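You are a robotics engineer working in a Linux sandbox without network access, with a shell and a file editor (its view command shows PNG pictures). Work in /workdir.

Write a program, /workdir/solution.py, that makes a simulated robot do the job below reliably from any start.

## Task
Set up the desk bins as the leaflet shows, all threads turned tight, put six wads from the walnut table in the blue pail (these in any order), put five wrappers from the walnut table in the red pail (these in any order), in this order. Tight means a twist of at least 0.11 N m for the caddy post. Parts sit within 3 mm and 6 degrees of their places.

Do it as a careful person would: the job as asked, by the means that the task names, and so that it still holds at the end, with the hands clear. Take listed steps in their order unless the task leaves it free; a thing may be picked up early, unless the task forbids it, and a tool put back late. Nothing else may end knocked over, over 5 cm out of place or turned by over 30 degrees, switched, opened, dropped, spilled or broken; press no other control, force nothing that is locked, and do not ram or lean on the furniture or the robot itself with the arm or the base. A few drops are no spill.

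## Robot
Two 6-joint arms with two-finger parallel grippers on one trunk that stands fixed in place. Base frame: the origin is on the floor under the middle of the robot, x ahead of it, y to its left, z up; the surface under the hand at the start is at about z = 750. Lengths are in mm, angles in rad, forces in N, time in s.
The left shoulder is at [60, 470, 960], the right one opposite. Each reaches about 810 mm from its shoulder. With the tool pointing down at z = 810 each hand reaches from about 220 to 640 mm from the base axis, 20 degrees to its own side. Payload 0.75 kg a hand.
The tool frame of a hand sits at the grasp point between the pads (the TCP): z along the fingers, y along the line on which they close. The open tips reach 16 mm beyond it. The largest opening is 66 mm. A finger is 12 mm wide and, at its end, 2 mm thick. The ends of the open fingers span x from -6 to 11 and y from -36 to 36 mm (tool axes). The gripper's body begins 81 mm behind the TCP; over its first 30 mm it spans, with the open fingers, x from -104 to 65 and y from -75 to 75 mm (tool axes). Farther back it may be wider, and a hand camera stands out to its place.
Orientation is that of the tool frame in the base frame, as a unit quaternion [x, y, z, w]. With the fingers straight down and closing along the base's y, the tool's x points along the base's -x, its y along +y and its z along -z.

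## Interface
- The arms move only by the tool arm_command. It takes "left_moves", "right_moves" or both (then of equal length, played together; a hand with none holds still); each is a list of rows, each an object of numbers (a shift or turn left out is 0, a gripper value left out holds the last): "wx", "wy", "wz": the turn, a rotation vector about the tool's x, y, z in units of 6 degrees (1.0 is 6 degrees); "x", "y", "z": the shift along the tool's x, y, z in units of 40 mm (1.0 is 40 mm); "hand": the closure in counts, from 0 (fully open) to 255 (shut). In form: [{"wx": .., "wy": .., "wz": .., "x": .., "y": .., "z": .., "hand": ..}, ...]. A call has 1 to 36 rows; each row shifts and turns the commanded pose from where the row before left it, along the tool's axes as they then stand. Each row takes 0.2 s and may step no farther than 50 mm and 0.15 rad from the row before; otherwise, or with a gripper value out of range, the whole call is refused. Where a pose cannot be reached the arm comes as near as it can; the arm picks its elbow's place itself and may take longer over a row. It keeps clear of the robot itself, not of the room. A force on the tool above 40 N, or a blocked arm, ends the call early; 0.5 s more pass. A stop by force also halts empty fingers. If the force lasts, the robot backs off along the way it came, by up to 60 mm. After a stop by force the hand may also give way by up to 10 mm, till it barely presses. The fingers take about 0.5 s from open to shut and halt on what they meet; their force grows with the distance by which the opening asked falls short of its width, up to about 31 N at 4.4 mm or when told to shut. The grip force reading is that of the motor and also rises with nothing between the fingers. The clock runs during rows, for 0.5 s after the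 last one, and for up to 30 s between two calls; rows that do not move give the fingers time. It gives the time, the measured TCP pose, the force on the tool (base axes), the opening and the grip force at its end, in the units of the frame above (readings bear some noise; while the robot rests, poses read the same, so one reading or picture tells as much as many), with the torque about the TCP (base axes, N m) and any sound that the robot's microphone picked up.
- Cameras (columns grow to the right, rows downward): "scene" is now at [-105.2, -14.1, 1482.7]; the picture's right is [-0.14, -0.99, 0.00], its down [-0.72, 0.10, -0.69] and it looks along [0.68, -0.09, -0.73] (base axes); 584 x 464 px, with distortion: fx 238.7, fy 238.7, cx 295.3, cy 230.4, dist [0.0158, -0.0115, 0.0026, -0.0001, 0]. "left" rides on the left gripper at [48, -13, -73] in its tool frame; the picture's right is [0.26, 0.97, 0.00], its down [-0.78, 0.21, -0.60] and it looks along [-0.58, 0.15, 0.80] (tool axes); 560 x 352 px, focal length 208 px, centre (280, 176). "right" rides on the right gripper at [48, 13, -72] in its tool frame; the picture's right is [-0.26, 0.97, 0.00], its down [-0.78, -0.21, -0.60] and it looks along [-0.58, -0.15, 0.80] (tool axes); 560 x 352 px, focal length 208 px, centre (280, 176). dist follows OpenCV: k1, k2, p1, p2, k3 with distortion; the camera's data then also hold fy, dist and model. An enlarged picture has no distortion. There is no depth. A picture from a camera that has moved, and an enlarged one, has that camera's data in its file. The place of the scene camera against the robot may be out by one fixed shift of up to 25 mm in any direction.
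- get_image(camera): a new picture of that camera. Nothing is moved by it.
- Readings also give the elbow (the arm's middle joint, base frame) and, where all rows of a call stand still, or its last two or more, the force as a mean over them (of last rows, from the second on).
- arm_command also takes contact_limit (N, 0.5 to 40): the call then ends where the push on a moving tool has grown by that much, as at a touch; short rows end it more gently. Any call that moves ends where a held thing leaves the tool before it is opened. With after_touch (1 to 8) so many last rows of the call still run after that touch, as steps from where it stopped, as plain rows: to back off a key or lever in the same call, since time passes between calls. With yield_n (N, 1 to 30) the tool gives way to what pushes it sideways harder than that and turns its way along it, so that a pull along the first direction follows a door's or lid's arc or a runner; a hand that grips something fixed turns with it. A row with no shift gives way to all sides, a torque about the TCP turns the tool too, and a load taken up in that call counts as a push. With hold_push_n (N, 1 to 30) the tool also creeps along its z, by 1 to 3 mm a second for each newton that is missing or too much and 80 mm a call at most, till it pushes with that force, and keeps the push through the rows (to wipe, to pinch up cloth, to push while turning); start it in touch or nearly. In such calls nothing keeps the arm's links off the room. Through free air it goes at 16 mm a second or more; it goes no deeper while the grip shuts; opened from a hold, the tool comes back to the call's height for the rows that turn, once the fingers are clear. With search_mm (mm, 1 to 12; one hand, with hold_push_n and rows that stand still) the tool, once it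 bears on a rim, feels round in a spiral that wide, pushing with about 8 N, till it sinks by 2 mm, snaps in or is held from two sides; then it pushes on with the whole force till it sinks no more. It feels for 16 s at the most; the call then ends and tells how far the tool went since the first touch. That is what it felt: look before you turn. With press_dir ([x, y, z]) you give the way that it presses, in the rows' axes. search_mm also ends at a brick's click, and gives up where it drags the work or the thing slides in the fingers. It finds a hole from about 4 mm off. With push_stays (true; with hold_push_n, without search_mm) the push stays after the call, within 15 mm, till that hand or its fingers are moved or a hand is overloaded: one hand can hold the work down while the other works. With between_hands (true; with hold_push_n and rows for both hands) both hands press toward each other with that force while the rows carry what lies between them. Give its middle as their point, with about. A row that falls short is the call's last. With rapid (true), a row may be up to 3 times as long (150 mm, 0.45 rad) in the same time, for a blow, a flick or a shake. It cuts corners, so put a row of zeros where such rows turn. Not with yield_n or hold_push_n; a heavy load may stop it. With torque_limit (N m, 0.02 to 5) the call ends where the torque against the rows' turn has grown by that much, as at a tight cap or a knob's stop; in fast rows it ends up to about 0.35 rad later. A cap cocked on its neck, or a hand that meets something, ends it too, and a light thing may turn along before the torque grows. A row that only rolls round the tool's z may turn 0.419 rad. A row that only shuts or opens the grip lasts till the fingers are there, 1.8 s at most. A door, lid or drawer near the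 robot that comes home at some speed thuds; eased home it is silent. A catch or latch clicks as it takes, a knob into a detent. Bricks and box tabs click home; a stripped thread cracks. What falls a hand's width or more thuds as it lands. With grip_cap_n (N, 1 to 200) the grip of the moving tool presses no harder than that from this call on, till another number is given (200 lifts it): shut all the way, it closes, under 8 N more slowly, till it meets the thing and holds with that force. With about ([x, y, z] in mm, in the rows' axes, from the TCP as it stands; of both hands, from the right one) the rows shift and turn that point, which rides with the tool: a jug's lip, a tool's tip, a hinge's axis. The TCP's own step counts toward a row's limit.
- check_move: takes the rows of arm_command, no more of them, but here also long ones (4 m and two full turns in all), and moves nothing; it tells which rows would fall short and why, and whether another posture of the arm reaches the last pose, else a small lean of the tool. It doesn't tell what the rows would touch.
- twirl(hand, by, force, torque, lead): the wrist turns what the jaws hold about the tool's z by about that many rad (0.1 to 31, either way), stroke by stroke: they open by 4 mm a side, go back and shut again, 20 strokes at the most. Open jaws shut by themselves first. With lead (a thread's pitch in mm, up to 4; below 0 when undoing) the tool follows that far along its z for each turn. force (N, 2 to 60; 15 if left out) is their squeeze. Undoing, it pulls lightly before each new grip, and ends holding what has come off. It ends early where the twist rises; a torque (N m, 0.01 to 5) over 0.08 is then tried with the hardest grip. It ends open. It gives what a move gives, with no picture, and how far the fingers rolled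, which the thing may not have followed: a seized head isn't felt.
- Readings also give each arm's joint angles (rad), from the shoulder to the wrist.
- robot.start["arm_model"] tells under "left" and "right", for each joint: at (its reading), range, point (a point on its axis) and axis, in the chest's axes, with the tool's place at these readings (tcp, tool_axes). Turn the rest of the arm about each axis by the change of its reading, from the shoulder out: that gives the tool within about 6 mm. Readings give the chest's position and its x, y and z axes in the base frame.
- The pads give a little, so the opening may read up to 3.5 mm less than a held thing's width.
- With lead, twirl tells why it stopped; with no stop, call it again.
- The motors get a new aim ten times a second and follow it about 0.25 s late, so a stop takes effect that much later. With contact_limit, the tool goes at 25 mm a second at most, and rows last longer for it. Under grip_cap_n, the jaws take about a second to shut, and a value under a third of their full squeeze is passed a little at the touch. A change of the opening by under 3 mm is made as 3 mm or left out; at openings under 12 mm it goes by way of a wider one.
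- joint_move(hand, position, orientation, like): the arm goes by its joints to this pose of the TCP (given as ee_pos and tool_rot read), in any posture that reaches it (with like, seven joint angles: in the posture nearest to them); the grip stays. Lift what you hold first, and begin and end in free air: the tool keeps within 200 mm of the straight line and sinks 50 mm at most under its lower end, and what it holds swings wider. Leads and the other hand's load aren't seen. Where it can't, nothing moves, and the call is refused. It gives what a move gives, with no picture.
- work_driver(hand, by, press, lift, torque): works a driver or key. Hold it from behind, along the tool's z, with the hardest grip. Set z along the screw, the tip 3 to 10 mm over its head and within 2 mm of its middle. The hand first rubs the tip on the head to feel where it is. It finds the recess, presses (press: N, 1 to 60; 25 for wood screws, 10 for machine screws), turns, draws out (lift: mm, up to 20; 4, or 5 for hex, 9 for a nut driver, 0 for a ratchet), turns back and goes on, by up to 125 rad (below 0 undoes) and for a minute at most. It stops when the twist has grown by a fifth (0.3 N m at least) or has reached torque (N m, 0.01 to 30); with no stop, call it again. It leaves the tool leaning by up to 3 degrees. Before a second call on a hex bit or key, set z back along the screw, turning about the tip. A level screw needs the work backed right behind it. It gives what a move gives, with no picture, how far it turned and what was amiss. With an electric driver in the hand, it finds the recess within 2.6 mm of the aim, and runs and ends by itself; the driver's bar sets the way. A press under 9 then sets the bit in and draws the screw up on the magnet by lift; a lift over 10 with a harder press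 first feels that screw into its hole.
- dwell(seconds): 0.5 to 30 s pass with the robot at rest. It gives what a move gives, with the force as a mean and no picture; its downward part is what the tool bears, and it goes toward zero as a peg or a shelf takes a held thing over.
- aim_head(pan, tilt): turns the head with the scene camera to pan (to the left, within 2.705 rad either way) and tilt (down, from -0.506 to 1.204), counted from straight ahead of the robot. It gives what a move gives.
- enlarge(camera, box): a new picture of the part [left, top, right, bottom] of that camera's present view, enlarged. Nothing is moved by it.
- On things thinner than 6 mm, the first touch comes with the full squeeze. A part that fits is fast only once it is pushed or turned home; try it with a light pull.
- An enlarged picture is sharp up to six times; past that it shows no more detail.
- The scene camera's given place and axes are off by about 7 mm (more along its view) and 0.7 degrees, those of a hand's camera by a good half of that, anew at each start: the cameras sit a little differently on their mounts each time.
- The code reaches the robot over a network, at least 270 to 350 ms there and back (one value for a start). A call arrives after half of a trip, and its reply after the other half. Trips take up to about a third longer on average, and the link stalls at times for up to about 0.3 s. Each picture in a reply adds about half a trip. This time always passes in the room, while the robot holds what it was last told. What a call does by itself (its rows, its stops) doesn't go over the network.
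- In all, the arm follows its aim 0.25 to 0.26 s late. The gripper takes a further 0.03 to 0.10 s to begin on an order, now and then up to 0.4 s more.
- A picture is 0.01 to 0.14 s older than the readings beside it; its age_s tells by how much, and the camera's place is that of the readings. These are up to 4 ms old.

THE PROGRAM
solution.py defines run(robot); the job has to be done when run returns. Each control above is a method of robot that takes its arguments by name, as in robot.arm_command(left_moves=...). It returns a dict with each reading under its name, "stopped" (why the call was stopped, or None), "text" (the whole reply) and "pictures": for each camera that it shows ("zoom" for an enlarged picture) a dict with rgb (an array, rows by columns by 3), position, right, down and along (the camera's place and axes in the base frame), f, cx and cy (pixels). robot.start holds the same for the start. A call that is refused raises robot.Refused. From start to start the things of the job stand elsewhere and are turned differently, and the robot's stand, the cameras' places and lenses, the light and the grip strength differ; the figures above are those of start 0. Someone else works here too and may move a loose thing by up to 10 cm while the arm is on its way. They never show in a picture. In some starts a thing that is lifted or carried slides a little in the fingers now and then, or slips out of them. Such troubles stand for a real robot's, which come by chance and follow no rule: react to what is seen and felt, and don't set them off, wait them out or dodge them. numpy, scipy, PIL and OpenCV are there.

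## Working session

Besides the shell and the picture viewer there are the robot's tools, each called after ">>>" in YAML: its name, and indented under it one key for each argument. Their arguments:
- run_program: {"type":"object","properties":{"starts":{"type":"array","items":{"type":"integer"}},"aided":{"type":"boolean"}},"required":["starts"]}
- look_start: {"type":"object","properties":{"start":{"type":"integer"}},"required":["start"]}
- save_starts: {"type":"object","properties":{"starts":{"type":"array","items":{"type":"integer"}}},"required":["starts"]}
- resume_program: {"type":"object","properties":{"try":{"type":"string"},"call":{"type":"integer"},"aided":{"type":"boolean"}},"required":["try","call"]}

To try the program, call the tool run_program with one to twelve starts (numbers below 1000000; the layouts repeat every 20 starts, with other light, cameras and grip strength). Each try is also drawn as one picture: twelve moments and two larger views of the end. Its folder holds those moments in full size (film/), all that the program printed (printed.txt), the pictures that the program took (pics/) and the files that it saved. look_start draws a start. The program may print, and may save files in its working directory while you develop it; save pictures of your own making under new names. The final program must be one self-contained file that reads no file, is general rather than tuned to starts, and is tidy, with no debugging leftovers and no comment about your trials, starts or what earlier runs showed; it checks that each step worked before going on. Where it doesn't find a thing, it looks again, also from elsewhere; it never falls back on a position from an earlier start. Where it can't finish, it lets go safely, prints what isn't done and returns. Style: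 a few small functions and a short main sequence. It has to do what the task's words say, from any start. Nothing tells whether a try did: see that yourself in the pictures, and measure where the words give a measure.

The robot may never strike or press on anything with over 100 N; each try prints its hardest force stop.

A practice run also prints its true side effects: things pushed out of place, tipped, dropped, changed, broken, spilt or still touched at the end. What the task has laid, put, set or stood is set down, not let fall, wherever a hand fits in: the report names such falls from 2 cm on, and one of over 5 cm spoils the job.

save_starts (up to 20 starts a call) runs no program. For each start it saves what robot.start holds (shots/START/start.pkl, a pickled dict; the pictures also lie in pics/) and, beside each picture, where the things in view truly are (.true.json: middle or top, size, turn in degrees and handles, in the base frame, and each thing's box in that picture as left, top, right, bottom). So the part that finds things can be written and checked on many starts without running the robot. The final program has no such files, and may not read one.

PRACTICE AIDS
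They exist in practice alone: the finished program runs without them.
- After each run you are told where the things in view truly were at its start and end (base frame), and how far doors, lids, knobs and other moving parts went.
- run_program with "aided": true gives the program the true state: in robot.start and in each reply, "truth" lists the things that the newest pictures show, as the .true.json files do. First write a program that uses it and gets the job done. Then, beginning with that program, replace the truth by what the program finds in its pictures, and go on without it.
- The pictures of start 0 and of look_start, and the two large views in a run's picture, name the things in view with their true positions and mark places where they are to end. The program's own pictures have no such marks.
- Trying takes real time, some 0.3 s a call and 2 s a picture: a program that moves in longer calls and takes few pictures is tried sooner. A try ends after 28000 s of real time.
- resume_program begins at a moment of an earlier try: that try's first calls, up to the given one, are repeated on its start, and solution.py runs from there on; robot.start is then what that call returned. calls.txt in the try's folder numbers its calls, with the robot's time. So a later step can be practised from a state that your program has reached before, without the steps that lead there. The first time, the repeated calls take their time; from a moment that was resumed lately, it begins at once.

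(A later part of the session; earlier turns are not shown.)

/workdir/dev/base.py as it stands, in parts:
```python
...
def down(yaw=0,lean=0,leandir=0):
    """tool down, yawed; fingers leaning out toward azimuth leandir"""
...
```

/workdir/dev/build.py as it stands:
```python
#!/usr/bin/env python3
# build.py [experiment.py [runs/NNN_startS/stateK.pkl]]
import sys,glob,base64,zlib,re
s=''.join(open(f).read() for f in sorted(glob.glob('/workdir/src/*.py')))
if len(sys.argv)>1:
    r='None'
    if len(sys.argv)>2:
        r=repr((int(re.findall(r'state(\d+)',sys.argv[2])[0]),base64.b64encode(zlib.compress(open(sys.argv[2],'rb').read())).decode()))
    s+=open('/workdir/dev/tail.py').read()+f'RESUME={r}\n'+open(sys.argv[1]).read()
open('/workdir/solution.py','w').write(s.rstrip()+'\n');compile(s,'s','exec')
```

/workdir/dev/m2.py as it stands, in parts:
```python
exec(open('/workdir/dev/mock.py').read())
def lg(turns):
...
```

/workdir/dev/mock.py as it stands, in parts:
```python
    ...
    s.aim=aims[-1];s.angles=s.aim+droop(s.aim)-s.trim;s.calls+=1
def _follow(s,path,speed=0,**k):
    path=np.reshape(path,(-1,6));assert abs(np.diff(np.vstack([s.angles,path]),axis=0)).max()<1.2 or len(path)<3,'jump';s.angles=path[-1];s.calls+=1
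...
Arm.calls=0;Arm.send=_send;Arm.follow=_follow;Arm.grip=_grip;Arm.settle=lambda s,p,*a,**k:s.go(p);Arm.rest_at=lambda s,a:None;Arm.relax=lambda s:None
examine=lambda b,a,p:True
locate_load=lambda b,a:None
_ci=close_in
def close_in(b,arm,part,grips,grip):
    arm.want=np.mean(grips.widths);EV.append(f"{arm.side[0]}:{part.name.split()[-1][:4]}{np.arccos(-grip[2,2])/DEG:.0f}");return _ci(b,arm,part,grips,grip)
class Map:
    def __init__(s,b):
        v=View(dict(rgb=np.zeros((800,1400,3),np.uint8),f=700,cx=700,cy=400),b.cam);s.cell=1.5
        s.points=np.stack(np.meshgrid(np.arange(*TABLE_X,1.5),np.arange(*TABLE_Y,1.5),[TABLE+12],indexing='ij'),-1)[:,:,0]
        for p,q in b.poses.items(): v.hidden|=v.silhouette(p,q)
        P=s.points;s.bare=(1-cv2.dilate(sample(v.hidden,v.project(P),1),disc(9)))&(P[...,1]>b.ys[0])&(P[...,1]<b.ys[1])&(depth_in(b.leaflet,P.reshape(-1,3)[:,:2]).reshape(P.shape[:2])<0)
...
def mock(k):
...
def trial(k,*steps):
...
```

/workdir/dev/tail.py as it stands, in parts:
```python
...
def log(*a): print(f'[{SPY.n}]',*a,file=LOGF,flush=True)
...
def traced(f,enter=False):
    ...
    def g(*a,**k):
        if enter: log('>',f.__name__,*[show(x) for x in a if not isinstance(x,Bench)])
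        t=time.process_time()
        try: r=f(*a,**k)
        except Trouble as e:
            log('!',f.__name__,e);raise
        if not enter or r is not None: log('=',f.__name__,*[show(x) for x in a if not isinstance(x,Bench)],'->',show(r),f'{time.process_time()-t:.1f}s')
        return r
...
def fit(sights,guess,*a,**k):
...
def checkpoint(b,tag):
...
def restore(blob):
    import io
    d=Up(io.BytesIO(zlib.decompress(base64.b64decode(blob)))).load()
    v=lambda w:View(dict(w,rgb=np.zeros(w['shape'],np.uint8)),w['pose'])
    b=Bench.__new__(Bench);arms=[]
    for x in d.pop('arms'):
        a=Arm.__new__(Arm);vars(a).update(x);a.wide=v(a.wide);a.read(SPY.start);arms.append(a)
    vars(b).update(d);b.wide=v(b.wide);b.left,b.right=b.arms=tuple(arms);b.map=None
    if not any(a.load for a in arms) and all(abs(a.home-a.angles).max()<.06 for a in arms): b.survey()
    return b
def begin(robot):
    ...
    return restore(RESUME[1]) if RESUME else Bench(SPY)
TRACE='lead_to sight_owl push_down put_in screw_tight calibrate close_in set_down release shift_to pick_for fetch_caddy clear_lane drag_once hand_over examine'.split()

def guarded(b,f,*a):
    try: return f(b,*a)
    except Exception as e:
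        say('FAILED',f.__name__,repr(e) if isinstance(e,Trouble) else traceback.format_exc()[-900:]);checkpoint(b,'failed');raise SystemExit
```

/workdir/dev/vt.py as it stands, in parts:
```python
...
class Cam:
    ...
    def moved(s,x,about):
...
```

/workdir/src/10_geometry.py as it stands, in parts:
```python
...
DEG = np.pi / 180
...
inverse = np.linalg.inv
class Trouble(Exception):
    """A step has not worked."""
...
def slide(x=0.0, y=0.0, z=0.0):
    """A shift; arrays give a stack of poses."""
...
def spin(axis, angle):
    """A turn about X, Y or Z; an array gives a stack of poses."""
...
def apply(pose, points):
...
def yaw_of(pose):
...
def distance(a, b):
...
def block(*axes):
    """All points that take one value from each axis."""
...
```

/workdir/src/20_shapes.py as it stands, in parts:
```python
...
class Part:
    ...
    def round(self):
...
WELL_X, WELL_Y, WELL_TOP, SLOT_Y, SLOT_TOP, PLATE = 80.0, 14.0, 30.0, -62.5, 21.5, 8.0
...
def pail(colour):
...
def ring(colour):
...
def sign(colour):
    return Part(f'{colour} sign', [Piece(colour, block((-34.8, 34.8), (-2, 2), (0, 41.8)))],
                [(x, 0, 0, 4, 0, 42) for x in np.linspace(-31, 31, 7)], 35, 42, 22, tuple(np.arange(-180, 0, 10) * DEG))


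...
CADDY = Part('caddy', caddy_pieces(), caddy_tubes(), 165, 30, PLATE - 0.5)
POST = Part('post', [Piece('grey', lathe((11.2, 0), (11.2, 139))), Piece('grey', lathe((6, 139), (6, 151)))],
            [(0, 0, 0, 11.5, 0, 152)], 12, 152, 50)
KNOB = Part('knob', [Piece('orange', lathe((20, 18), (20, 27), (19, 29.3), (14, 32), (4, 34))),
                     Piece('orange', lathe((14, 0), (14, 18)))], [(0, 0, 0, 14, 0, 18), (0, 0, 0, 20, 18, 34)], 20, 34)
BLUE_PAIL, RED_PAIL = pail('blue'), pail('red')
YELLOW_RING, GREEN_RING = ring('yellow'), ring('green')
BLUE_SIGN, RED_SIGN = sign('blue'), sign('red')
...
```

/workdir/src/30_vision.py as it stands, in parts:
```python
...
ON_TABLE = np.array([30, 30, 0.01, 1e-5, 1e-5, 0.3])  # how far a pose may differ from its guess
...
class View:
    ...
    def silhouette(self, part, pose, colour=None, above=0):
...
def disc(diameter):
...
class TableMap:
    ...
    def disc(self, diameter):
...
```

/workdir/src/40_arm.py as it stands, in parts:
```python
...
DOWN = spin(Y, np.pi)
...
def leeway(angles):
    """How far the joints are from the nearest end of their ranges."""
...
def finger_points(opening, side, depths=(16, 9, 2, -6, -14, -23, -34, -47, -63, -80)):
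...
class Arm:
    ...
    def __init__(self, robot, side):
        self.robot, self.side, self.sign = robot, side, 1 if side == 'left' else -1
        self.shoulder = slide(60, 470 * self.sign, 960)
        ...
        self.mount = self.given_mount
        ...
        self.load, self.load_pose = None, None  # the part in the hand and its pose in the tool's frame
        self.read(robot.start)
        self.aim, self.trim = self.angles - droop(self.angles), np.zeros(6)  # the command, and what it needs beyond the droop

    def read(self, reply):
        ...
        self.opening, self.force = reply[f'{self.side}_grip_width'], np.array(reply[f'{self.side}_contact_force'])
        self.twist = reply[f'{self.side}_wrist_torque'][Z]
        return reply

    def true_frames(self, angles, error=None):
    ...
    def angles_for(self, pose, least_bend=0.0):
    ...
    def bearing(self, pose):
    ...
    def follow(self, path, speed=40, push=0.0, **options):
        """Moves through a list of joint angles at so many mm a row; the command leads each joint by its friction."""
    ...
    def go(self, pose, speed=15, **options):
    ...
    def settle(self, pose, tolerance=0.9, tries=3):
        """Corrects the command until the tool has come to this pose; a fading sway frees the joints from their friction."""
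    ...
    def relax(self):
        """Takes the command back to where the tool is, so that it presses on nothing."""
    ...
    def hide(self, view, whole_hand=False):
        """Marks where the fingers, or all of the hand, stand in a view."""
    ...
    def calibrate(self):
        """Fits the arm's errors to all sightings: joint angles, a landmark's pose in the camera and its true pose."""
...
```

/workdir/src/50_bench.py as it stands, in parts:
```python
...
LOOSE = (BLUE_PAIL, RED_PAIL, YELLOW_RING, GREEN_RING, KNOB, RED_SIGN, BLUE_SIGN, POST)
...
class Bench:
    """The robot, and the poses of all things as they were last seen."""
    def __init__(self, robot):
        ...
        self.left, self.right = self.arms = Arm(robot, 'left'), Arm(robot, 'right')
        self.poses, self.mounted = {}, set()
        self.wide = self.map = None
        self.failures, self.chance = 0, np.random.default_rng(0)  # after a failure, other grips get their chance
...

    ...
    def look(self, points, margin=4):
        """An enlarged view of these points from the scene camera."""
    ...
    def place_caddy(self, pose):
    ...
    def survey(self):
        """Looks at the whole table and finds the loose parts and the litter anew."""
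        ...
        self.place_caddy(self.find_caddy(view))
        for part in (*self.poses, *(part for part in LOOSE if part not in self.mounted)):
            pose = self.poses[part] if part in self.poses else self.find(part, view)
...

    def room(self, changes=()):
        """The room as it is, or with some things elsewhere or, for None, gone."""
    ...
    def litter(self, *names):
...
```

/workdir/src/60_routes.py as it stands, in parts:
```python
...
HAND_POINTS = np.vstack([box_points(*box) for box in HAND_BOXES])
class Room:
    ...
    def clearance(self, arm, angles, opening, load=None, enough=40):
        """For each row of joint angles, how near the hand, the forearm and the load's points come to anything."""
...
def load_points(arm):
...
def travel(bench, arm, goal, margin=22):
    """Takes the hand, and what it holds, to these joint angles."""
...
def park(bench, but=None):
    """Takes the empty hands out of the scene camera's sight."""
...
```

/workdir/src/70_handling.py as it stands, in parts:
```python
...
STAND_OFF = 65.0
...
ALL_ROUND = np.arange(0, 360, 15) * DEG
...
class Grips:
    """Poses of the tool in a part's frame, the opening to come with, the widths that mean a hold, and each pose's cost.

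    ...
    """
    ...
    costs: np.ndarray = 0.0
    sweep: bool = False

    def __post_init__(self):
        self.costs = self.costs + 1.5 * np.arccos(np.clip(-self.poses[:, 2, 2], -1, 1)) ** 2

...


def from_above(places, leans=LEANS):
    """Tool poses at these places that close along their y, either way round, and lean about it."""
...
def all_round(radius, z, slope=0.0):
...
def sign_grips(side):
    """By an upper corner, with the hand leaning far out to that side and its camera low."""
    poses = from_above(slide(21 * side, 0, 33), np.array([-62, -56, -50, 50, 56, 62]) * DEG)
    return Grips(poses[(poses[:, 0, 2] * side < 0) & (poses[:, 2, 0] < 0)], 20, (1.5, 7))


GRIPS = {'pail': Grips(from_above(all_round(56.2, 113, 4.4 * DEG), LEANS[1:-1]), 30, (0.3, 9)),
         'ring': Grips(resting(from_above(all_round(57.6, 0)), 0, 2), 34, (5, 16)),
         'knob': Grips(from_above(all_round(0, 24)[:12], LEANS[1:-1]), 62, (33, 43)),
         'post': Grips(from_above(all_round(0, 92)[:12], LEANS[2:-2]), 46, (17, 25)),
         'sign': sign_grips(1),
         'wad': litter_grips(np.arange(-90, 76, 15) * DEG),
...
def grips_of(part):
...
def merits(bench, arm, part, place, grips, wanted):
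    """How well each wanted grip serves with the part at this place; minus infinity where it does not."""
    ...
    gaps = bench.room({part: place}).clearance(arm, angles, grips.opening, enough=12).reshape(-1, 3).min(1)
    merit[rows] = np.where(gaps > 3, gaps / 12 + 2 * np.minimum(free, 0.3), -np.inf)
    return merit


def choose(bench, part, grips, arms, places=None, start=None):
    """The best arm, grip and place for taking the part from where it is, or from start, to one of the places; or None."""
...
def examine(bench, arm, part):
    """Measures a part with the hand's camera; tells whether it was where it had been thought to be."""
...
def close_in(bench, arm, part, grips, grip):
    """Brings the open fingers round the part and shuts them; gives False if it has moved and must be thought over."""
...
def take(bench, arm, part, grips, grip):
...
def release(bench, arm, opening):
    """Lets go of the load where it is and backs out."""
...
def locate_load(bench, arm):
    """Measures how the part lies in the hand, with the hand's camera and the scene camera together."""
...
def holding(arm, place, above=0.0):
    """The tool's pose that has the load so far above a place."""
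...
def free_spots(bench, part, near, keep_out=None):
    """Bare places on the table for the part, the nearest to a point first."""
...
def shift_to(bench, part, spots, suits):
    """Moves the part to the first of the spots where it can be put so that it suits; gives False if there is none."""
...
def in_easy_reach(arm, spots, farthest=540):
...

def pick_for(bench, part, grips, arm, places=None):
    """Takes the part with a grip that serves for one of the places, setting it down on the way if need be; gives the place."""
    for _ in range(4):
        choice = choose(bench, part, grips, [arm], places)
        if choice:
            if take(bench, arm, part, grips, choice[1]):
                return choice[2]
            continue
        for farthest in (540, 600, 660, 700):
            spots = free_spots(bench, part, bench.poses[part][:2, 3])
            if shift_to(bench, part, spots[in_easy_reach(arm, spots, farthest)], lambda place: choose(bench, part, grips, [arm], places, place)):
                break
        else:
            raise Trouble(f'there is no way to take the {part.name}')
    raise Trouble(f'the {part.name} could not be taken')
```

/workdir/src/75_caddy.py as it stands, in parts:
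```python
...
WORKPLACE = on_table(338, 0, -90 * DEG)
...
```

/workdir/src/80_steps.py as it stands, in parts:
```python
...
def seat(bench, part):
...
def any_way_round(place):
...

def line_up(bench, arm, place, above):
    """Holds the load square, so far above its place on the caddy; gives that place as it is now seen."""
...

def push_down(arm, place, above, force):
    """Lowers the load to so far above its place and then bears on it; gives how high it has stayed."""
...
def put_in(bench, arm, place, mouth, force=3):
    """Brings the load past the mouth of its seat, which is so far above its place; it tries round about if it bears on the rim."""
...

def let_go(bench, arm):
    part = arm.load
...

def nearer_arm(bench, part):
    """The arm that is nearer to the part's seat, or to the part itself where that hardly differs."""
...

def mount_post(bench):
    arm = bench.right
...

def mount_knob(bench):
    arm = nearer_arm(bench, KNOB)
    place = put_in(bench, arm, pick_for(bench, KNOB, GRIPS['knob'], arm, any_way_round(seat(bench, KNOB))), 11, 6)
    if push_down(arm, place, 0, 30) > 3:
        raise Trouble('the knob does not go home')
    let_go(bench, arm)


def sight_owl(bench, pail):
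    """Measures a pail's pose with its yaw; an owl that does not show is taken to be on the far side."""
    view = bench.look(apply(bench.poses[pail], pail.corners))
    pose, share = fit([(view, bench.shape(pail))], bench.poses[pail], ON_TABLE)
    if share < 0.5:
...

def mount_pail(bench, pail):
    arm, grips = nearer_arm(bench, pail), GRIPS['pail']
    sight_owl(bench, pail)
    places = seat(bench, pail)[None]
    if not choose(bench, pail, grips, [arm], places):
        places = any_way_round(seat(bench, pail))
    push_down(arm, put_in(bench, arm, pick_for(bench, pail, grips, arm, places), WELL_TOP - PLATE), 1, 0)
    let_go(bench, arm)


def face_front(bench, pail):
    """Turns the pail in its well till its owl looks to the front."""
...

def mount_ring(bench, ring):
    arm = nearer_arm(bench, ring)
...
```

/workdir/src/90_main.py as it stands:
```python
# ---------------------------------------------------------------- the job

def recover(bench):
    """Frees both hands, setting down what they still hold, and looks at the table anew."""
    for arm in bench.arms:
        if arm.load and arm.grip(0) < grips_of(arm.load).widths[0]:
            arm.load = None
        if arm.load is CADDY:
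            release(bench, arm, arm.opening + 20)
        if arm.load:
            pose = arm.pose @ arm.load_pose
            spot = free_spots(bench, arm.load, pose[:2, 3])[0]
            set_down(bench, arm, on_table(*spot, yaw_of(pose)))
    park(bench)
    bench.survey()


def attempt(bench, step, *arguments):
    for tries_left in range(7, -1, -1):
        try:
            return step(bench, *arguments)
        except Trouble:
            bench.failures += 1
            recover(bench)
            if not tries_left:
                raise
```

```bash
cd /workdir && python3 - <<'E'
import re
def sub(f,a,b):
    s=open(f).read();assert s.count(a)==1,(f,a,s.count(a));open(f,'w').write(s.replace(a,b))
sub('src/40_arm.py',"""        self.twist = reply[f'{self.side}_wrist_torque'][Z]
""","""        self.twist = reply[f'{self.side}_wrist_torque'][Z]
        self.snapped |= 'snap' in str(reply.get('heard'))
""")
sub('src/40_arm.py',"""        self.read(robot.start)
""","""        self.snapped = False
        self.read(robot.start)
""")
sub('src/50_bench.py',"""        self.poses, self.mounted = {}, set()
""","""        self.poses, self.mounted, self.binned = {}, set(), {'wad': 0, 'wrapper': 0}
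""")
sub('src/50_bench.py',"""        for part in (*self.poses, *(part for part in LOOSE if part not in self.mounted)):""",
"""        for part in (*self.poses, *(part for part in LOOSE if part not in (*self.mounted, self.left.load, self.right.load))):""")
s=open('src/70_handling.py').read()
i=s.index('def pick_for')
s=s[:i]+'''def pick_for(bench, part, grips, arm, places=None):
    """Takes the part with a grip that serves for one of the places, setting it down on the way if need be."""
    for _ in range(5):
        if arm.load is part:
            return
        if part not in bench.poses:
            raise Trouble(f'the {part.name} is not to be seen')
        choice = choose(bench, part, grips, [arm], places)
        if choice:
            take(bench, arm, part, grips, choice[1])
            continue
        for farthest in () if part.sunk else (540, 600, 660, 700):
            spots = free_spots(bench, part, bench.poses[part][:2, 3])
            if shift_to(bench, part, spots[in_easy_reach(arm, spots, farthest)], lambda place: choose(bench, part, grips, [arm], places, place)):
                break
        else:
            raise Trouble(f'there is no way to take the {part.name}')
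    raise Trouble(f'the {part.name} could not be taken')


def best_place(bench, arm, places):
    """The place that is best to reach with the load as it is held."""
    grip = Grips(inverse(arm.load_pose)[None], grips_of(arm.load).opening, ())
    return max(places, key=lambda place: merits(bench, arm, arm.load, place, grip, [True])[0])


def hand_over(bench, giver, taker, grips, meeting, place):
    """The taker takes the giver's load in the air, with a grip that serves for the place."""
    part = giver.load
    travel(bench, giver, giver.angles_for(holding(giver, meeting)))
    locate_load(bench, giver)
    giver.settle(holding(giver, meeting), 1.5)
    bench.poses[part] = giver.pose @ giver.load_pose
    choice = choose(bench, part, grips, [taker], place[None])
    if not (choice and close_in(bench, taker, part, grips, choice[1])):
        raise Trouble(f'the {part.name} cannot be handed over')
    release(bench, giver, grips.opening)
    del bench.poses[part]


'''
open('src/70_handling.py','w').write(s)

s=open('src/80_steps.py').read()
a=s.index('def line_up');b=s.index('def push_down')
s=s[:a]+'''def check_caddy(bench, arm):
    """Looks where the caddy is, past the loaded hand; gives how it has moved."""
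    caddy, shape = bench.poses[CADDY], bench.shape(CADDY)
    views = arm.look(apply(caddy, shape.corners)), arm.hide(bench.look(apply(caddy, shape.corners)), whole_hand=True)
    for view in views:
        view.hidden |= cv2.dilate(view.silhouette(arm.load, arm.pose @ arm.load_pose), disc(7))
    seen, share = fit([(view, shape) for view in views], caddy, ON_TABLE)
    if share < 0.45:
        raise Trouble('the caddy is no longer where it was')
    bench.place_caddy(seen)
    return seen @ inverse(caddy)


def line_up(bench, arm, place, above):
    """Holds the load square, so far above its place on the caddy; gives that place as it is now seen."""
    park(bench)
    aside = 0.15 * (place - seat(bench, POST))[:2, 3]
    travel(bench, arm, arm.angles_for(holding(arm, slide(*aside) @ place, above + 6)))
    locate_load(bench, arm)
    place = check_caddy(bench, arm) @ place
    arm.go(holding(arm, place, above))
    arm.settle(holding(arm, place, above))
    return place


'''+s[b:]
a=s.index('def let_go')
s=s[:a]+'''def snap_home(arm, tool):
    """Bears down from this pose ever harder; tells whether a snap was heard."""
    for force in (12, 18, 24, 30, 35):
        if arm.snapped or arm.follow([arm.angles_for(tool)], 5, push=force):
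            break
    arm.relax()
    return arm.snapped


'''+s[a:]
a=s.index('def mount_knob');b=s.index('def sight_owl')
s=s[:a]+'''def mount_knob(bench):
    arm, places = arm_to_mount(bench, KNOB), any_way_round(seat(bench, KNOB))
    pick_for(bench, KNOB, GRIPS['knob'], arm, places)
    arm.snapped = False
    place = put_in(bench, arm, best_place(bench, arm, places), 11, 6)
    if not snap_home(arm, holding(arm, place)):
        arm.go(holding(arm, place, 25), 6)
        raise Trouble('the knob does not snap home')
    let_go(bench, arm)


'''+s[b:]
a=s.index('def nearer_arm');b=s.index('def mount_post')
s=s[:a]+'''def arm_to_mount(bench, part):
    """The arm that holds the part, or is nearer to its seat, or to the part itself where that hardly differs."""
    return min(bench.arms, key=lambda arm: -1 if arm.load is part else distance(arm.shoulder, seat(bench, part))
               + 0.15 * distance(arm.shoulder, bench.poses.get(part, WORKPLACE)))


'''+s[b:]
a=s.index('def mount_pail');b=s.index('def face_front')
s=s[:a]+'''def mount_pail(bench, pail):
    arm, grips, places = arm_to_mount(bench, pail), GRIPS['pail'], any_way_round(seat(bench, pail))
    if pail in bench.poses and sight_owl(bench, pail) and choose(bench, pail, grips, [arm], places[:1]):
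        places = places[:1]
    pick_for(bench, pail, grips, arm, places)
    push_down(arm, put_in(bench, arm, best_place(bench, arm, places), WELL_TOP - PLATE), 1, 0)
    let_go(bench, arm)


'''+s[b:]
a=s.index('def mount_ring')
s=s[:a]+'''def lay_ring(bench, ring):
    arm, places = arm_to_mount(bench, ring), any_way_round(seat(bench, ring))
    pick_for(bench, ring, GRIPS['ring'], arm, places)
    push_down(arm, put_in(bench, arm, best_place(bench, arm, places), 12, 2), 1, 0)
    let_go(bench, arm)


def press_ring(bench, ring):
    """The open fingers go into the ring as a cone, so that they push it straight down."""
    arm = arm_to_mount(bench, ring)
    tools = seat(bench, ring) @ from_above(all_round(0, -3)[:12], np.zeros(1))
    angles = arm.angles_for(tools)
    gaps = bench.room(dict.fromkeys((ring, BLUE_PAIL, RED_PAIL))).clearance(arm, angles, 66, enough=15)
    tool = tools[np.argmax(gaps / 15 + np.minimum(leeway(angles), 0.3) - 0.05 * abs(angles[:, 5] - arm.angles[5]))]
    arm.grip(66)
    travel(bench, arm, arm.angles_for(tool @ slide(z=-45)))
    examine(bench, arm, ring)
    tool = bench.poses[ring] @ inverse(seat(bench, ring)) @ tool
    arm.snapped = False
    arm.go(tool, 6)
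    snapped = snap_home(arm, tool)
    arm.grip(45)
    arm.go(tool @ slide(z=-50))
    if not snapped:
        raise Trouble(f'the {ring.name} does not snap home')


def mount_sign(bench, sign):
    """The right hand takes it from the rack; the left one puts the blue sign in, as only it has room there."""
    arm, place = bench.left if sign is BLUE_SIGN else bench.right, seat(bench, sign)
    meeting = seat(bench, POST) @ slide(0, -70, 205)
    if arm.load is not sign:
        pick_for(bench, sign, GRIPS['sign'], bench.right, (meeting if arm is bench.left else place)[None])
    if arm.load is not sign:
        hand_over(bench, bench.right, arm, sign_grips(-1), meeting, place)
    push_down(arm, put_in(bench, arm, place, SLOT_TOP - PLATE), 0, 3)
    let_go(bench, arm)


'''
open('src/80_steps.py','w').write(s)
open('src/85_litter.py','w').write('''# ---------------------------------------------------------------- the litter

DEPTHS = np.arange(-45, 71, 5)


def way_into(bench, arm, pail, opening):
    """The tool's pose in the middle of the pail's mouth, and how deep it can go from there with this opening."""
    mouth = seat(bench, pail) @ slide(z=124)
    lean, roll = block(np.arange(0, 41, 8) * DEG, ALL_ROUND).T
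    tools = slide(*mouth[:3, 3]) @ spin(Z, arm.bearing(mouth)) @ DOWN @ spin(Y, -lean) @ spin(Z, roll)
    angles = arm.angles_for(tools[:, None] @ slide(z=DEPTHS))
    gaps = bench.room().clearance(arm, angles, opening, load_points(arm), 4).reshape(len(tools), -1)
    steps = ((leeway(angles) > 0.05) & (gaps > 2)).cumprod(1).sum(1)
    best = np.argmax(steps - 0.5 * abs(angles[:, 0, 5] - arm.angles[5]))
    if DEPTHS[steps[best] - 1] < 0 or not steps[best]:
        raise Trouble(f'the {arm.side} hand does not reach into the {pail.name}')
    return tools[best], DEPTHS[steps[best] - 1]


def put_in_pail(bench, arm, pail):
    """Lowers the load into the pail as far as the hand goes, and lets go."""
    piece, opening = arm.load, min(arm.opening + 9, 66)
    mouth, depth = way_into(bench, arm, pail, opening)
    park(bench)
    travel(bench, arm, arm.angles_for(mouth @ slide(z=DEPTHS[0])))
    mouth = check_caddy(bench, arm) @ mouth
    if arm.opening < grips_of(piece).widths[0]:
        raise Trouble(f'a {piece.name} has slipped out')
    arm.go(mouth @ slide(z=-20))
    arm.go(mouth @ slide(z=depth), 10, contact_limit=8)
    arm.grip(opening)
    arm.load = None
    bench.binned[piece.name] += 1
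    arm.go(mouth)
    arm.grip(66)
    arm.go(mouth @ slide(z=-40))


def take_litter(bench, name, arms):
    """Takes the piece that is easiest to get, with the first of the arms that can."""
    for arm in arms:
        for piece in sorted(bench.litter(name), key=lambda piece: distance(bench.poses[piece], arm.shoulder)):
            choice = choose(bench, piece, GRIPS[name], [arm])
            if choice:
                return take(bench, arm, piece, GRIPS[name], choice[1])
    raise Trouble(f'no further {name} is to be had')


def bin_litter(bench, name, pail, count):
    arms = bench.arms if pail is BLUE_PAIL else bench.arms[::-1]
    for _ in range(4 * count):
        if bench.binned[name] < count and not any(arm.load for arm in arms):
            take_litter(bench, name, arms)
        for arm in arms:
            if arm.load:
                put_in_pail(bench, arm, pail)
    if bench.binned[name] < count:
        raise Trouble(f'{count - bench.binned[name]} of the {name}s are still out')


''')
open('src/90_main.py','w').write('''# ---------------------------------------------------------------- the job

def recover(bench):
    """Feels what the hands still hold, takes the empty ones aside and looks at the table anew."""
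    for arm in bench.arms:
        if arm.load and arm.grip(0) < grips_of(arm.load).widths[0]:
            arm.load = None
    park(bench)
    bench.survey()


def attempt(bench, step, *arguments):
    for tries_left in range(7, -1, -1):
        try:
            return step(bench, *arguments)
        except Trouble:
            bench.failures += 1
            recover(bench)
            if not tries_left:
                raise


def refine_calibration(bench):
    for arm in bench.arms:
        calibrate(bench, arm, 5, 40)


STEPS = (('look round', get_ready),
         ('bring the caddy within reach', fetch_caddy),
         ('calibrate the arms', refine_calibration),
         ('screw the post tight', mount_post),
         ('snap the knob on', mount_knob),
         ('put the blue pail in', mount_pail, BLUE_PAIL),
         ('put the red pail in', mount_pail, RED_PAIL),
         ('turn the blue pail to the front', face_front, BLUE_PAIL),
         ('turn the red pail to the front', face_front, RED_PAIL),
         ('lay the yellow ring on', lay_ring, YELLOW_RING),
         ('snap the yellow ring home', press_ring, YELLOW_RING),
         ('lay the green ring on', lay_ring, GREEN_RING),
         ('snap the green ring home', press_ring, GREEN_RING),
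         ('put the red sign in', mount_sign, RED_SIGN),
         ('put the blue sign in', mount_sign, BLUE_SIGN),
         ('put six wads in the blue pail', bin_litter, 'wad', BLUE_PAIL, 6),
         ('put five wrappers in the red pail', bin_litter, 'wrapper', RED_PAIL, 5))


def run(robot):
    bench = Bench(robot)
    for number, (_, step, *arguments) in enumerate(STEPS):
        try:
            attempt(bench, step, *arguments)
        except Trouble as trouble:
            print(f'Stopped, as {trouble}. Not done:', '; '.join(name for name, *_ in STEPS[number:]))
            break
    park(bench)
''')
sub('dev/mock.py',"examine=lambda b,a,p:True","""examine=lambda b,a,p:True
check_caddy=lambda b,a:np.eye(4)
screw_tight=lambda a:None
snap_home=lambda a,t:True
def sight_owl(b,p): return True
face_front=lambda b,p:None
height_above=lambda a,p:0
_wi=way_into
def way_into(b,a,p,o):
    r=_wi(b,a,p,o);EV.append(f'>{r[1]}/{np.arccos(-r[0][2,2])/DEG:.0f}');return r""")
sub('dev/mock.py',"def _follow(s,path,speed=0,**k):","def _follow(s,path,speed=0,push=0,**k):")
E
cat > dev/m1.py <<'E'
exec(open('/workdir/dev/mock.py').read())
for k in map(int,sys.argv[1:]): trial(k,fetch_caddy,*[lambda b,s=s:(s[1](b,*s[2:])) for s in STEPS[3:]])
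E
(python3 dev/m1.py 0 1 2 3 4 5 & python3 dev/m1.py 6 7 8 9 10 11; wait) 2>&1 | cut -c1-520
```

```text
0 TROUBLE there is no way to take the red sign 5s l:wad0 l:wad10 l:wad0 r:wrap0 l:wrap0 r:cadd20 r:post0 l:knob10 l:pail30 r:pail4 l:ring40 r:ring10
6 TROUBLE there is no way to take the red sign 6s l:wad0 l:wad40 r:wrap0 l:wrap0 r:cadd20 r:post0 l:knob10 l:pail4 r:pail11 l:ring10 r:ring10
7 TROUBLE there is no way to take the red sign 9s l:knob0 r:wrap10 l:wad0 l:wad0 r:wrap10 l:wad20 r:cadd20 r:wad10 r:cadd10 r:post0 l:knob10 l:pail20 r:pail4 l:ring40 r:ring10
1 TROUBLE there is no way to take the red sign 20s r:wrap20 l:wad10 r:wrap30 r:wrap0 l:wad30 l:wrap0 r:wad0 r:cadd20 r:wad0 r:cadd10 r:post0 l:knob10 l:pail20 r:pail4 l:ring30 r:ring40
2 TROUBLE there is no way to take the red sign 5s r:wrap10 r:wrap0 r:wrap10 l:wad10 l:wrap0 r:cadd10 r:post0 l:knob10 l:pail30 r:pail4 l:ring10 r:ring10
8 TROUBLE there is no way to take the red sign 16s l:wad40 l:wad10 l:wad10 r:wrap50 l:wrap10 r:wad0 l:cadd20 r:post0 l:knob10 l:pail4 r:pail20 l:ring10 r:ring20
9 TROUBLE there is no way to take the red sign 5s l:wad0 l:wad10 r:wrap0 l:wad10 l:wad30 r:cadd20 r:post0 l:knob10 l:pail11 r:pail4 l:ring10 r:ring20
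3 TROUBLE there is no way to take the red sign 8s r:wrap0 l:wad10 r:wrap30 r:wrap30 r:wrap10 r:wad20 l:cadd20 l:cadd10 r:post0 l:knob10 l:pail4 r:pail30 l:ring40 r:ring10
4 TROUBLE there is no way to take the red sign 8s l:wad0 r:wrap0 r:wrap20 r:wrap0 l:wad0 l:wad20 l:wad10 r:cadd20 r:cadd10 l:cadd0 l:cadd0 l:cadd10 r:post0 l:knob10 l:pail11 r:pail4 l:ring40 r:ring20
10 TROUBLE there is no way to take the red sign 11s l:wad0 l:wad30 r:wrap10 l:wad10 l:wad40 l:wad0 l:wrap10 r:cadd20 r:cadd10 r:post0 l:knob10 l:pail4 r:pail4 l:ring10 r:ring10
5 TROUBLE there is no way to take the red sign 5s l:wad0 l:wad20 r:wrap10 l:wad10 l:wad30 l:cadd10 r:post0 l:knob10 l:pail4 r:pail20 l:ring10 r:ring20
11 TROUBLE there is no way to take the red sign 12s l:wad0 r:wrap0 r:wrap10 l:wad0 r:wad0 r:cadd20 r:cadd10 r:post0 l:knob10 l:pail20 r:pail30 l:ring30 r:ring20
```

```bash
cd /workdir && cat > dev/m2.py <<'E'
exec(open('/workdir/dev/mock.py').read())
b=trial(0,fetch_caddy,*[lambda b,s=s:(s[1](b,*s[2:])) for s in STEPS[3:13]])
def probe(arm,part,place,G):
    for g in G.poses:
        an=arm.angles_for(place@g@slide(z=[0,-25,-STAND_OFF]));R=b.room({part:place});fr=arm.true_frames(an)
        tip=np.vstack([finger_points(20,1),finger_points(20,-1)])
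        print(g[:3,2].round(2),an[0].round(2),leeway(an).round(2),R.clearance(arm,an,20).round(0),R.gaps(apply(fr[-1],tip),40,740).min(1).round(0),R.gaps(apply(fr[-1],HAND_POINTS)).min(1).round(0))
G=GRIPS['sign'];print('rack');probe(b.right,RED_SIGN,b.poses[RED_SIGN],G);print('seat');probe(b.right,RED_SIGN,seat(b,RED_SIGN),G)
m=seat(b,POST)@slide(0,-70,205);print('meet');probe(b.right,BLUE_SIGN,m,G)
E
python3 dev/m2.py
```

```text
0 ok 5s l:wad0 l:wad10 l:wad0 r:wrap0 l:wrap0 r:cadd20 r:post0 l:knob10 l:pail30 r:pail4 l:ring40 r:ring10
rack
[-0.88 -0.   -0.47] [-0.59  0.97  1.57  1.12  1.28 -2.53] [0.39 0.41 0.45] [ 6.  6. 34.] [ 6.  6. 34.] [17. 29. 40.]
[-0.83 -0.   -0.56] [-0.57  0.92  1.59  1.06  1.2  -2.47] [0.45 0.47 0.5 ] [ 5.  6. 34.] [ 5.  6. 34.] [27. 40. 40.]
[-0.77 -0.   -0.64] [-0.54  0.87  1.61  1.    1.12 -2.4 ] [0.52 0.54 0.57] [ 5.  6. 34.] [ 5.  6. 34.] [37. 40. 40.]
seat
[-0.88 -0.   -0.47] [ 0.73  0.79  2.11  2.18  0.93 -2.92] [0.   0.01 0.03] [ 3.  6. 19.] [ 3.  6. 34.] [10. 15. 23.]
[-0.83 -0.   -0.56] [ 0.76  0.73  2.1   2.12  0.78 -2.82] [0.1  0.12 0.18] [ 1.  6. 24.] [ 1.  6. 32.] [14. 20. 28.]
[-0.77 -0.   -0.64] [ 0.79  0.68  2.08  2.02  0.64 -2.69] [0.23 0.27 0.37] [-0.  6. 29.] [-0.  6. 29.] [11. 24. 34.]
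meet
[-0.88 -0.   -0.47] [ 0.89  0.31  1.8   1.48  0.59 -1.82] [0.34 0.38 0.46] [ 6.  6. 34.] [ 6.  6. 34.] [40. 40. 40.]
[-0.83 -0.   -0.56] [ 0.91  0.31  1.73  1.19  0.58 -1.54] [0.33 0.38 0.46] [ 6.  6. 34.] [ 6.  6. 34.] [40. 40. 40.]
[-0.77 -0.   -0.64] [ 0.93  0.31  1.66  0.92  0.61 -1.27] [0.36 0.41 0.5 ] [ 6.  6. 34.] [ 6.  6. 34.] [40. 40. 40.]
```

```bash
cd /workdir && python3 - <<'E'
def sub(f,a,b):
    s=open(f).read();assert s.count(a)==1,(f,a,s.count(a));open(f,'w').write(s.replace(a,b))
sub('src/70_handling.py',"slide(21 * side, 0, 33), np.array([-62, -56, -50, 50, 56, 62]) * DEG)","slide(24 * side, 0, 33), np.arange(-60, 61, 4) * DEG)")
sub('src/70_handling.py',"return Grips(poses[(poses[:, 0, 2] * side < 0) & (poses[:, 2, 0] < 0)], 20, (1.5, 7))","return Grips(poses[(poses[:, 0, 2] * side < -0.6) & (poses[:, 2, 0] < 0)], 13, (1.5, 7))")
E
sed -i 's/finger_points(20,1),finger_points(20,-1)/finger_points(13,1),finger_points(13,-1)/; s/an,20)/an,13)/' dev/m2.py; python3 dev/m2.py | sed -n 9,15p
(python3 dev/m1.py 0 1 2 3 4 5 & python3 dev/m1.py 6 7 8 9 10 11; wait) 2>&1 | sed 's/s [lr]:.*r:post0/s/' | cut -c1-420
```

```text
seat
[-0.87 -0.   -0.5 ] [ 0.73  0.76  2.12  2.16  0.89 -2.89] [0.03 0.04 0.07] [ 3.  3. 21.] [ 3.  3. 36.] [12. 17. 25.]
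[-0.83 -0.   -0.56] [ 0.75  0.73  2.11  2.12  0.79 -2.82] [0.1  0.12 0.17] [ 3.  3. 24.] [ 3.  3. 35.] [14. 20. 28.]
[-0.79 -0.   -0.62] [ 0.77  0.69  2.09  2.06  0.7  -2.74] [0.18 0.21 0.29] [ 3.  3. 28.] [ 3.  3. 35.] [15. 22. 32.]
[-0.74 -0.   -0.67] [ 0.79  0.67  2.07  1.98  0.61 -2.64] [0.28 0.33 0.38] [ 2.  3. 31.] [ 2.  3. 31.] [10. 25. 36.]
[-0.69 -0.   -0.72] [ 0.81  0.64  2.05  1.86  0.52 -2.5 ] [0.27 0.28 0.31] [ 0.  3. 27.] [ 0.  3. 27.] [ 5. 19. 40.]
[-0.64 -0.   -0.77] [ 0.83  0.62  2.02  1.7   0.45 -2.32] [0.2  0.21 0.25] [-3.  3. 23.] [ 0.  3. 23.] [ 1. 13. 40.]
0 TROUBLE there is no way to take the red sign 6s l:knob10 l:pail30 r:pail4 l:ring40 r:ring10
6 TROUBLE there is no way to take the red sign 6s l:knob10 l:pail4 r:pail11 l:ring10 r:ring10
7 TROUBLE there is no way to take the red sign 9s l:knob10 l:pail20 r:pail4 l:ring40 r:ring10
1 TROUBLE there is no way to take the red sign 20s l:knob10 l:pail20 r:pail4 l:ring30 r:ring40
2 TROUBLE there is no way to take the red sign 5s l:knob10 l:pail30 r:pail4 l:ring10 r:ring10
8 TROUBLE there is no way to take the red sign 17s l:knob10 l:pail4 r:pail20 l:ring10 r:ring20
9 TROUBLE there is no way to take the red sign 5s l:knob10 l:pail11 r:pail4 l:ring10 r:ring20
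3 TROUBLE there is no way to take the red sign 9s l:knob10 l:pail4 r:pail30 l:ring40 r:ring10
4 TROUBLE there is no way to take the red sign 8s l:knob10 l:pail11 r:pail4 l:ring40 r:ring20
10 TROUBLE there is no way to take the red sign 11s l:knob10 l:pail4 r:pail4 l:ring10 r:ring10
5 TROUBLE there is no way to take the red sign 6s l:knob10 l:pail4 r:pail20 l:ring10 r:ring20
11 TROUBLE there is no way to take the red sign 12s l:knob10 l:pail20 r:pail30 l:ring30 r:ring20
```

```bash
cd /workdir && python3 - <<'E'
def sub(f,a,b):
    s=open(f).read();assert s.count(a)==1,(f,a,s.count(a));open(f,'w').write(s.replace(a,b))
sub('src/70_handling.py',"slide(24 * side, 0, 33)","slide(25 * side, 0, 33)")
sub('src/20_shapes.py',"[(x, 0, 0, 4, 0, 42) for x in np.linspace(-31, 31, 7)]","[(x, 0, 0, 2, 0, 42) for x in np.linspace(-33, 33, 9)]")
E
python3 dev/m2.py | sed -n 10,13p
(python3 dev/m1.py 0 1 2 3 4 5 & python3 dev/m1.py 6 7 8 9 10 11; wait) 2>&1 | sed 's/s [lr]:.*r:post0.*r:ring[0-9]*/s/' | cut -c1-420
```

```text
[-0.87 -0.   -0.5 ] [ 0.73  0.76  2.12  2.16  0.89 -2.89] [0.03 0.04 0.07] [ 4.  5. 21.] [ 4.  5. 36.] [12. 17. 25.]
[-0.83 -0.   -0.56] [ 0.75  0.73  2.11  2.12  0.79 -2.83] [0.09 0.12 0.17] [ 3.  5. 24.] [ 3.  5. 36.] [14. 20. 28.]
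[-0.79 -0.   -0.62] [ 0.77  0.69  2.1   2.06  0.7  -2.74] [0.18 0.21 0.29] [ 3.  5. 28.] [ 3.  5. 36.] [16. 22. 32.]
[-0.74 -0.   -0.67] [ 0.79  0.66  2.08  1.97  0.61 -2.64] [0.28 0.33 0.39] [ 2.  5. 32.] [ 2.  5. 32.] [10. 25. 36.]
0 ok 15s r:sign56 r:sign40 l:sign56 l:wad0 >40/0 l:wad0 >40/0 l:wad0 >40/0 r:wad10 >15/16 r:wad0 >15/16 r:wad0 >15/16 r:wrap10 >40/0 r:wrap0 >40/0 r:wrap40 >40/0 l:wrap0 >15/16 l:wrap0 >15/16
6 ok 15s r:sign56 r:sign40 l:sign56 l:wad0 >40/0 l:wad0 >40/0 l:wad0 >40/0 r:wad0 >15/16 r:wad0 >15/16 r:wad50 >15/16 r:wrap10 >40/0 r:wrap0 >40/0 r:wrap0 >40/0 l:wrap0 >15/16 l:wrap0 >15/16
7 ok 19s r:sign56 r:sign40 l:sign56 l:wad10 >40/0 l:wad0 >40/0 l:wad0 >40/0 l:wad0 >40/0 r:wad0 >15/16 r:wad0 >15/16 r:wrap10 >40/0 r:wrap0 >40/0 r:wrap30 >40/0 l:wrap0 >15/16 l:wrap0 >15/16
1 ok 30s r:sign56 r:sign40 l:sign56 l:wad0 >40/0 l:wad0 >40/0 l:wad0 >40/0 r:wad0 >15/16 r:wad0 >15/16 r:wad0 >15/16 r:wrap10 >40/0 r:wrap0 >40/0 r:wrap0 >40/0 r:wrap0 >40/0 l:wrap0 >15/16
2 ok 13s r:sign56 r:sign40 l:sign56 l:wad0 >40/0 l:wad0 >40/0 l:wad0 >40/0 r:wad10 >15/16 r:wad0 >15/16 r:wad40 >15/16 r:wrap10 >40/0 r:wrap10 >40/0 r:wrap0 >40/0 r:wrap0 >40/0 l:wrap0 >15/16
8 ok 27s r:sign56 r:sign40 l:sign56 l:wad0 >40/0 l:wad0 >40/0 l:wad0 >40/0 l:wad0 >40/0 l:wad40 >40/0 r:wad0 >15/16 r:wrap10 >40/0 r:wrap0 >40/0 r:wrap10 >40/0 l:wrap0 >15/16 l:wrap0 >15/16
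3 TROUBLE there is no way to take the red sign 9s
9 ok 14s r:sign56 r:sign40 l:sign56 l:wad10 >40/0 l:wad0 >40/0 l:wad0 >40/0 l:wad0 >40/0 r:wad10 >15/16 r:wad0 >15/16 r:wrap10 >40/0 r:wrap0 >40/0 r:wrap40 >40/0 l:wrap0 >15/16 l:wrap0 >15/16
4 TROUBLE there is no way to take the red sign 8s
5 TROUBLE there is no way to take the red sign 6s
10 ok 18s r:sign56 r:sign40 l:sign56 l:wad0 >40/0 l:wad10 >40/0 l:wad0 >40/0 l:wad0 >40/0 l:wad0 >40/0 l:wad0 >40/0 r:wrap0 >40/0 r:wrap0 >40/0 r:wrap0 >40/0 l:wrap0 >15/16 l:wrap0 >15/16
11 ok 22s r:sign56 r:sign40 l:sign56 l:wad0 >40/0 l:wad0 >40/0 r:wad10 >15/16 r:wad0 >15/16 r:wad0 >15/16 r:wad0 >15/16 r:wrap10 >40/0 r:wrap0 >40/0 r:wrap0 >40/0 l:wrap0 >15/16 l:wrap10 >15/16
```

```bash
cd /workdir && cat > dev/m2.py <<'E'
exec(open('/workdir/dev/mock.py').read())
def probe(arm,part,place,G):
    for g in G.poses:
        an=arm.angles_for(place@g@slide(z=[0,-25,-STAND_OFF]));R=b.room({part:place});fr=arm.true_frames(an)
        R2=b.room({p:None for p in b.litter('wad','wrapper')})
        print(g[:3,2].round(2),an[0].round(2),leeway(an).round(2),R.clearance(arm,an,13).round(0),R2.clearance(arm,an,13).round(0))
for k in (3,4,5):
    b=trial(k,fetch_caddy,*[lambda b,s=s:(s[1](b,*s[2:])) for s in STEPS[3:13]])
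    G=GRIPS['sign'];print('rack',b.poses[RED_SIGN][:2,3],yaw_of(b.poses[RED_SIGN])/DEG);probe(b.right,RED_SIGN,b.poses[RED_SIGN],G)
E
python3 dev/m2.py | cut -c1-130
```

```text
3 ok 9s r:wrap0 l:wad10 r:wrap30 r:wrap30 r:wrap10 r:wad20 l:cadd20 l:cadd10 r:post0 l:knob10 l:pail4 r:pail30 l:ring40 r:ring10
rack [ 449.76 -314.93] -89.52097779373263
[-0.87 -0.   -0.5 ] [-0.11  0.91  1.7   1.19  1.18 -2.56] [0.36 0.38 0.42] [-7.  5. 36.] [ 5.  5. 36.]
[-0.83 -0.   -0.56] [-0.09  0.87  1.71  1.15  1.13 -2.52] [0.4  0.43 0.46] [-1.  5. 36.] [ 5.  5. 36.]
[-0.79 -0.   -0.62] [-0.07  0.84  1.72  1.11  1.07 -2.47] [0.45 0.48 0.52] [ 5.  5. 36.] [ 5.  5. 36.]
[-0.74 -0.   -0.67] [-0.05  0.81  1.73  1.06  1.02 -2.41] [0.51 0.54 0.58] [ 4.  5. 36.] [ 4.  5. 36.]
[-0.69 -0.   -0.72] [-0.02  0.78  1.73  1.01  0.96 -2.35] [0.57 0.6  0.64] [ 4.  5. 36.] [ 4.  5. 36.]
[-0.64 -0.   -0.77] [ 0.    0.75  1.74  0.94  0.92 -2.27] [0.64 0.67 0.72] [ 4.  5. 36.] [ 4.  5. 36.]
4 ok 8s l:wad0 r:wrap0 r:wrap20 r:wrap0 l:wad0 l:wad20 l:wad10 r:cadd20 r:cadd10 l:cadd0 l:cadd0 l:cadd10 r:post0 l:knob10 l:pail1
rack [ 433.9  -429.01] -89.65702776561291
[-0.87 -0.   -0.5 ] [-0.4   0.93  1.64  0.96  1.33 -2.61] [0.31 0.34 0.38] [-7.  5. 36.] [ 5.  5. 36.]
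[-0.83 -0.   -0.56] [-0.38  0.89  1.67  0.93  1.27 -2.58] [0.34 0.37 0.41] [-1.  5. 36.] [ 5.  5. 36.]
[-0.79 -0.   -0.62] [-0.36  0.85  1.68  0.9   1.22 -2.54] [0.38 0.4  0.44] [ 5.  5. 36.] [ 5.  5. 36.]
[-0.74 -0.   -0.67] [-0.34  0.82  1.7   0.87  1.16 -2.5 ] [0.42 0.44 0.48] [ 4.  5. 36.] [ 4.  5. 36.]
[-0.69 -0.   -0.72] [-0.32  0.79  1.72  0.83  1.11 -2.46] [0.46 0.49 0.52] [ 4.  5. 36.] [ 4.  5. 36.]
[-0.64 -0.   -0.77] [-0.29  0.76  1.74  0.79  1.05 -2.41] [0.51 0.53 0.57] [ 4.  5. 36.] [ 4.  5. 36.]
5 ok 5s l:wad0 l:wad20 r:wrap10 l:wad10 l:wad30 l:cadd10 r:post0 l:knob10 l:pail4 r:pail20 l:ring10 r:ring20
rack [ 344.87 -284.79] -112.24216791059825
[-0.87 -0.   -0.5 ] [ 0.01  0.72  2.39  1.95  1.04 -3.11] [-0.19 -0.16 -0.08] [-7.  5. 28.] [ 5.  5. 28.]
[-0.83 -0.   -0.56] [ 0.04  0.66  2.4   1.95  0.94 -3.05] [-0.13 -0.08  0.02] [-1.  5. 34.] [ 5.  5. 34.]
[-0.79 -0.   -0.62] [ 0.08  0.61  2.39  1.93  0.85 -2.98] [-0.06  0.    0.13] [ 5.  5. 36.] [ 5.  5. 36.]
[-0.74 -0.   -0.67] [ 0.11  0.56  2.39  1.9   0.76 -2.89] [0.03 0.11 0.14] [ 4.  5. 36.] [ 4.  5. 36.]
[-0.69 -0.   -0.72] [ 0.15  0.52  2.37  1.85  0.67 -2.8 ] [0.12 0.19 0.16] [ 4.  5. 36.] [ 4.  5. 36.]
[-0.64 -0.   -0.77] [ 0.19  0.48  2.36  1.77  0.58 -2.68] [0.24 0.21 0.18] [ 4.  5. 36.] [ 4.  5. 36.]
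```

```bash
cd /workdir && python3 - <<'E'
def sub(f,a,b):
    s=open(f).read();assert s.count(a)==1,(f,a,s.count(a));open(f,'w').write(s.replace(a,b))
sub('src/70_handling.py',"    sweep: bool = False\n","    sweep: bool = False\n    margin: float = 3.0\n")
sub('src/70_handling.py',"np.where(gaps > 3,","np.where(gaps > grips.margin,")
sub('src/70_handling.py',"13, (1.5, 7))","13, (1.5, 7), margin=0)")
sub('dev/tail.py',"    vars(b).update(d);b.wide","    b.binned={'wad':0,'wrapper':0};vars(b).update(d);b.wide")
sub('dev/tail.py',"vars(a).update(x);a.wide","a.snapped=False;vars(a).update(x);a.wide")
sub('dev/tail.py',"hand_over examine'","hand_over examine snap_home put_in_pail way_into take_litter recover'")
sub('dev/tail.py',"def guarded(","""def steps(b,first,last=99):
    for name,f,*a in STEPS[first:last]:
        log('STEP',name);guarded(b,attempt,f,*a);checkpoint(b,name)
def guarded(""")
sub('dev/tail.py',"log('!',f.__name__,e);raise","log('!',f.__name__,e);raise")
E
cat > dev/x3.py <<'E'
def run(robot):
  try:
    b=begin(robot)
    for name,f,*a in STEPS[10:15]:
        log('STEP',name);guarded(b,f,*a);checkpoint(b,name)
  except SystemExit: pass
E
python3 dev/m1.py 3 4 5 | sed 's/s [lr]:.*r:post0.*r:ring[0-9]*/s/' | cut -c1-120; python3 dev/build.py dev/x3.py runs/038_start3/state470.pkl
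```

```text
3 TROUBLE the right arm has no clear way 9s r:sign48 r:sign40
4 TROUBLE the right arm has no clear way 7s r:sign48 r:sign40
5 TROUBLE the right arm has no clear way 6s r:sign44 r:sign40
```

>>> resume_program:
  try: "038_start3"
  call: 470

```text
start 3: the program ran to its end; ended at 960 s after 62 calls; force stops 0; side effects: none; picture: runs/043_start3/film.png
truly, at the start (base frame, mm): bin caddy middle [616.0, 103.0, 765.0], turned -85.0 degrees; blue pail middle [640.0, 370.0, 810.0], turned -84.0 degrees; blue sign middle [485.0, -315.0, 779.0], turned -90.0 degrees; red pail middle [687.0, -163.0, 810.0], turned -101.0 degrees; red sign middle [450.0, -315.0, 779.0], turned -90.0 degrees; caddy post middle [520.0, -315.0, 834.0], turned 90.0 degrees; carrying knob middle [576.0, 491.0, 767.0], turned -90.0 degrees; yellow pail ring middle [767.0, 570.0, 758.0], turned -134.0 degrees; green pail ring middle [687.0, -332.0, 758.0], turned -107.0 degrees; wad middle [535.0, 302.0, 763.0], turned -100.0 degrees; wad middle [294.0, 55.0, 763.0], turned 72.0 degrees; wad middle [569.0, -139.0, 763.0], turned -7.0 degrees; wad middle [387.0, 314.0, 762.0], turned 172.0 degrees; wad middle [435.0, 398.0, 761.0], turned -159.0 degrees; wad middle [274.0, -313.0, 762.0], turned -61.0 degrees; wrapper middle [448.0, 513.0, 760.0], turned -126.0 degrees
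truly, at the end (base frame, mm): bin caddy middle [331.0, 5.0, 765.0], turned -87.0 degrees; blue pail middle [340.0, 86.0, 818.0], turned -85.0 degrees; blue sign middle [491.0, -314.0, 779.0], turned -88.0 degrees; red pail middle [348.0, -75.0, 818.0], turned -88.0 degrees; red sign middle [456.0, -315.0, 779.0], turned -88.0 degrees; caddy post middle [345.0, 5.0, 842.0], turned -162.0 degrees; carrying knob middle [345.0, 6.0, 925.0], turned 3.0 degrees; yellow pail ring middle [340.0, 86.0, 874.0], turned -158.0 degrees; green pail ring middle [348.0, -75.0, 874.0], turned -75.0 degrees; wad middle [294.0, 341.0, 763.0], turned 64.0 degrees; wad middle [514.0, -197.0, 763.0], turned -6.0 degrees; wad middle [435.0, 398.0, 761.0], turned -159.0 degrees; wad middle [387.0, 314.0, 762.0], turned 172.0 degrees; wad middle [274.0, -313.0, 762.0], turned -61.0 degrees; wrapper middle [337.0, -368.0, 760.0], turned -99.0 degrees; wrapper middle [353.0, -291.0, 760.0], turned -60.0 degrees
[532] FAILED mount_sign Trouble('the fingers missed the red sign')
```

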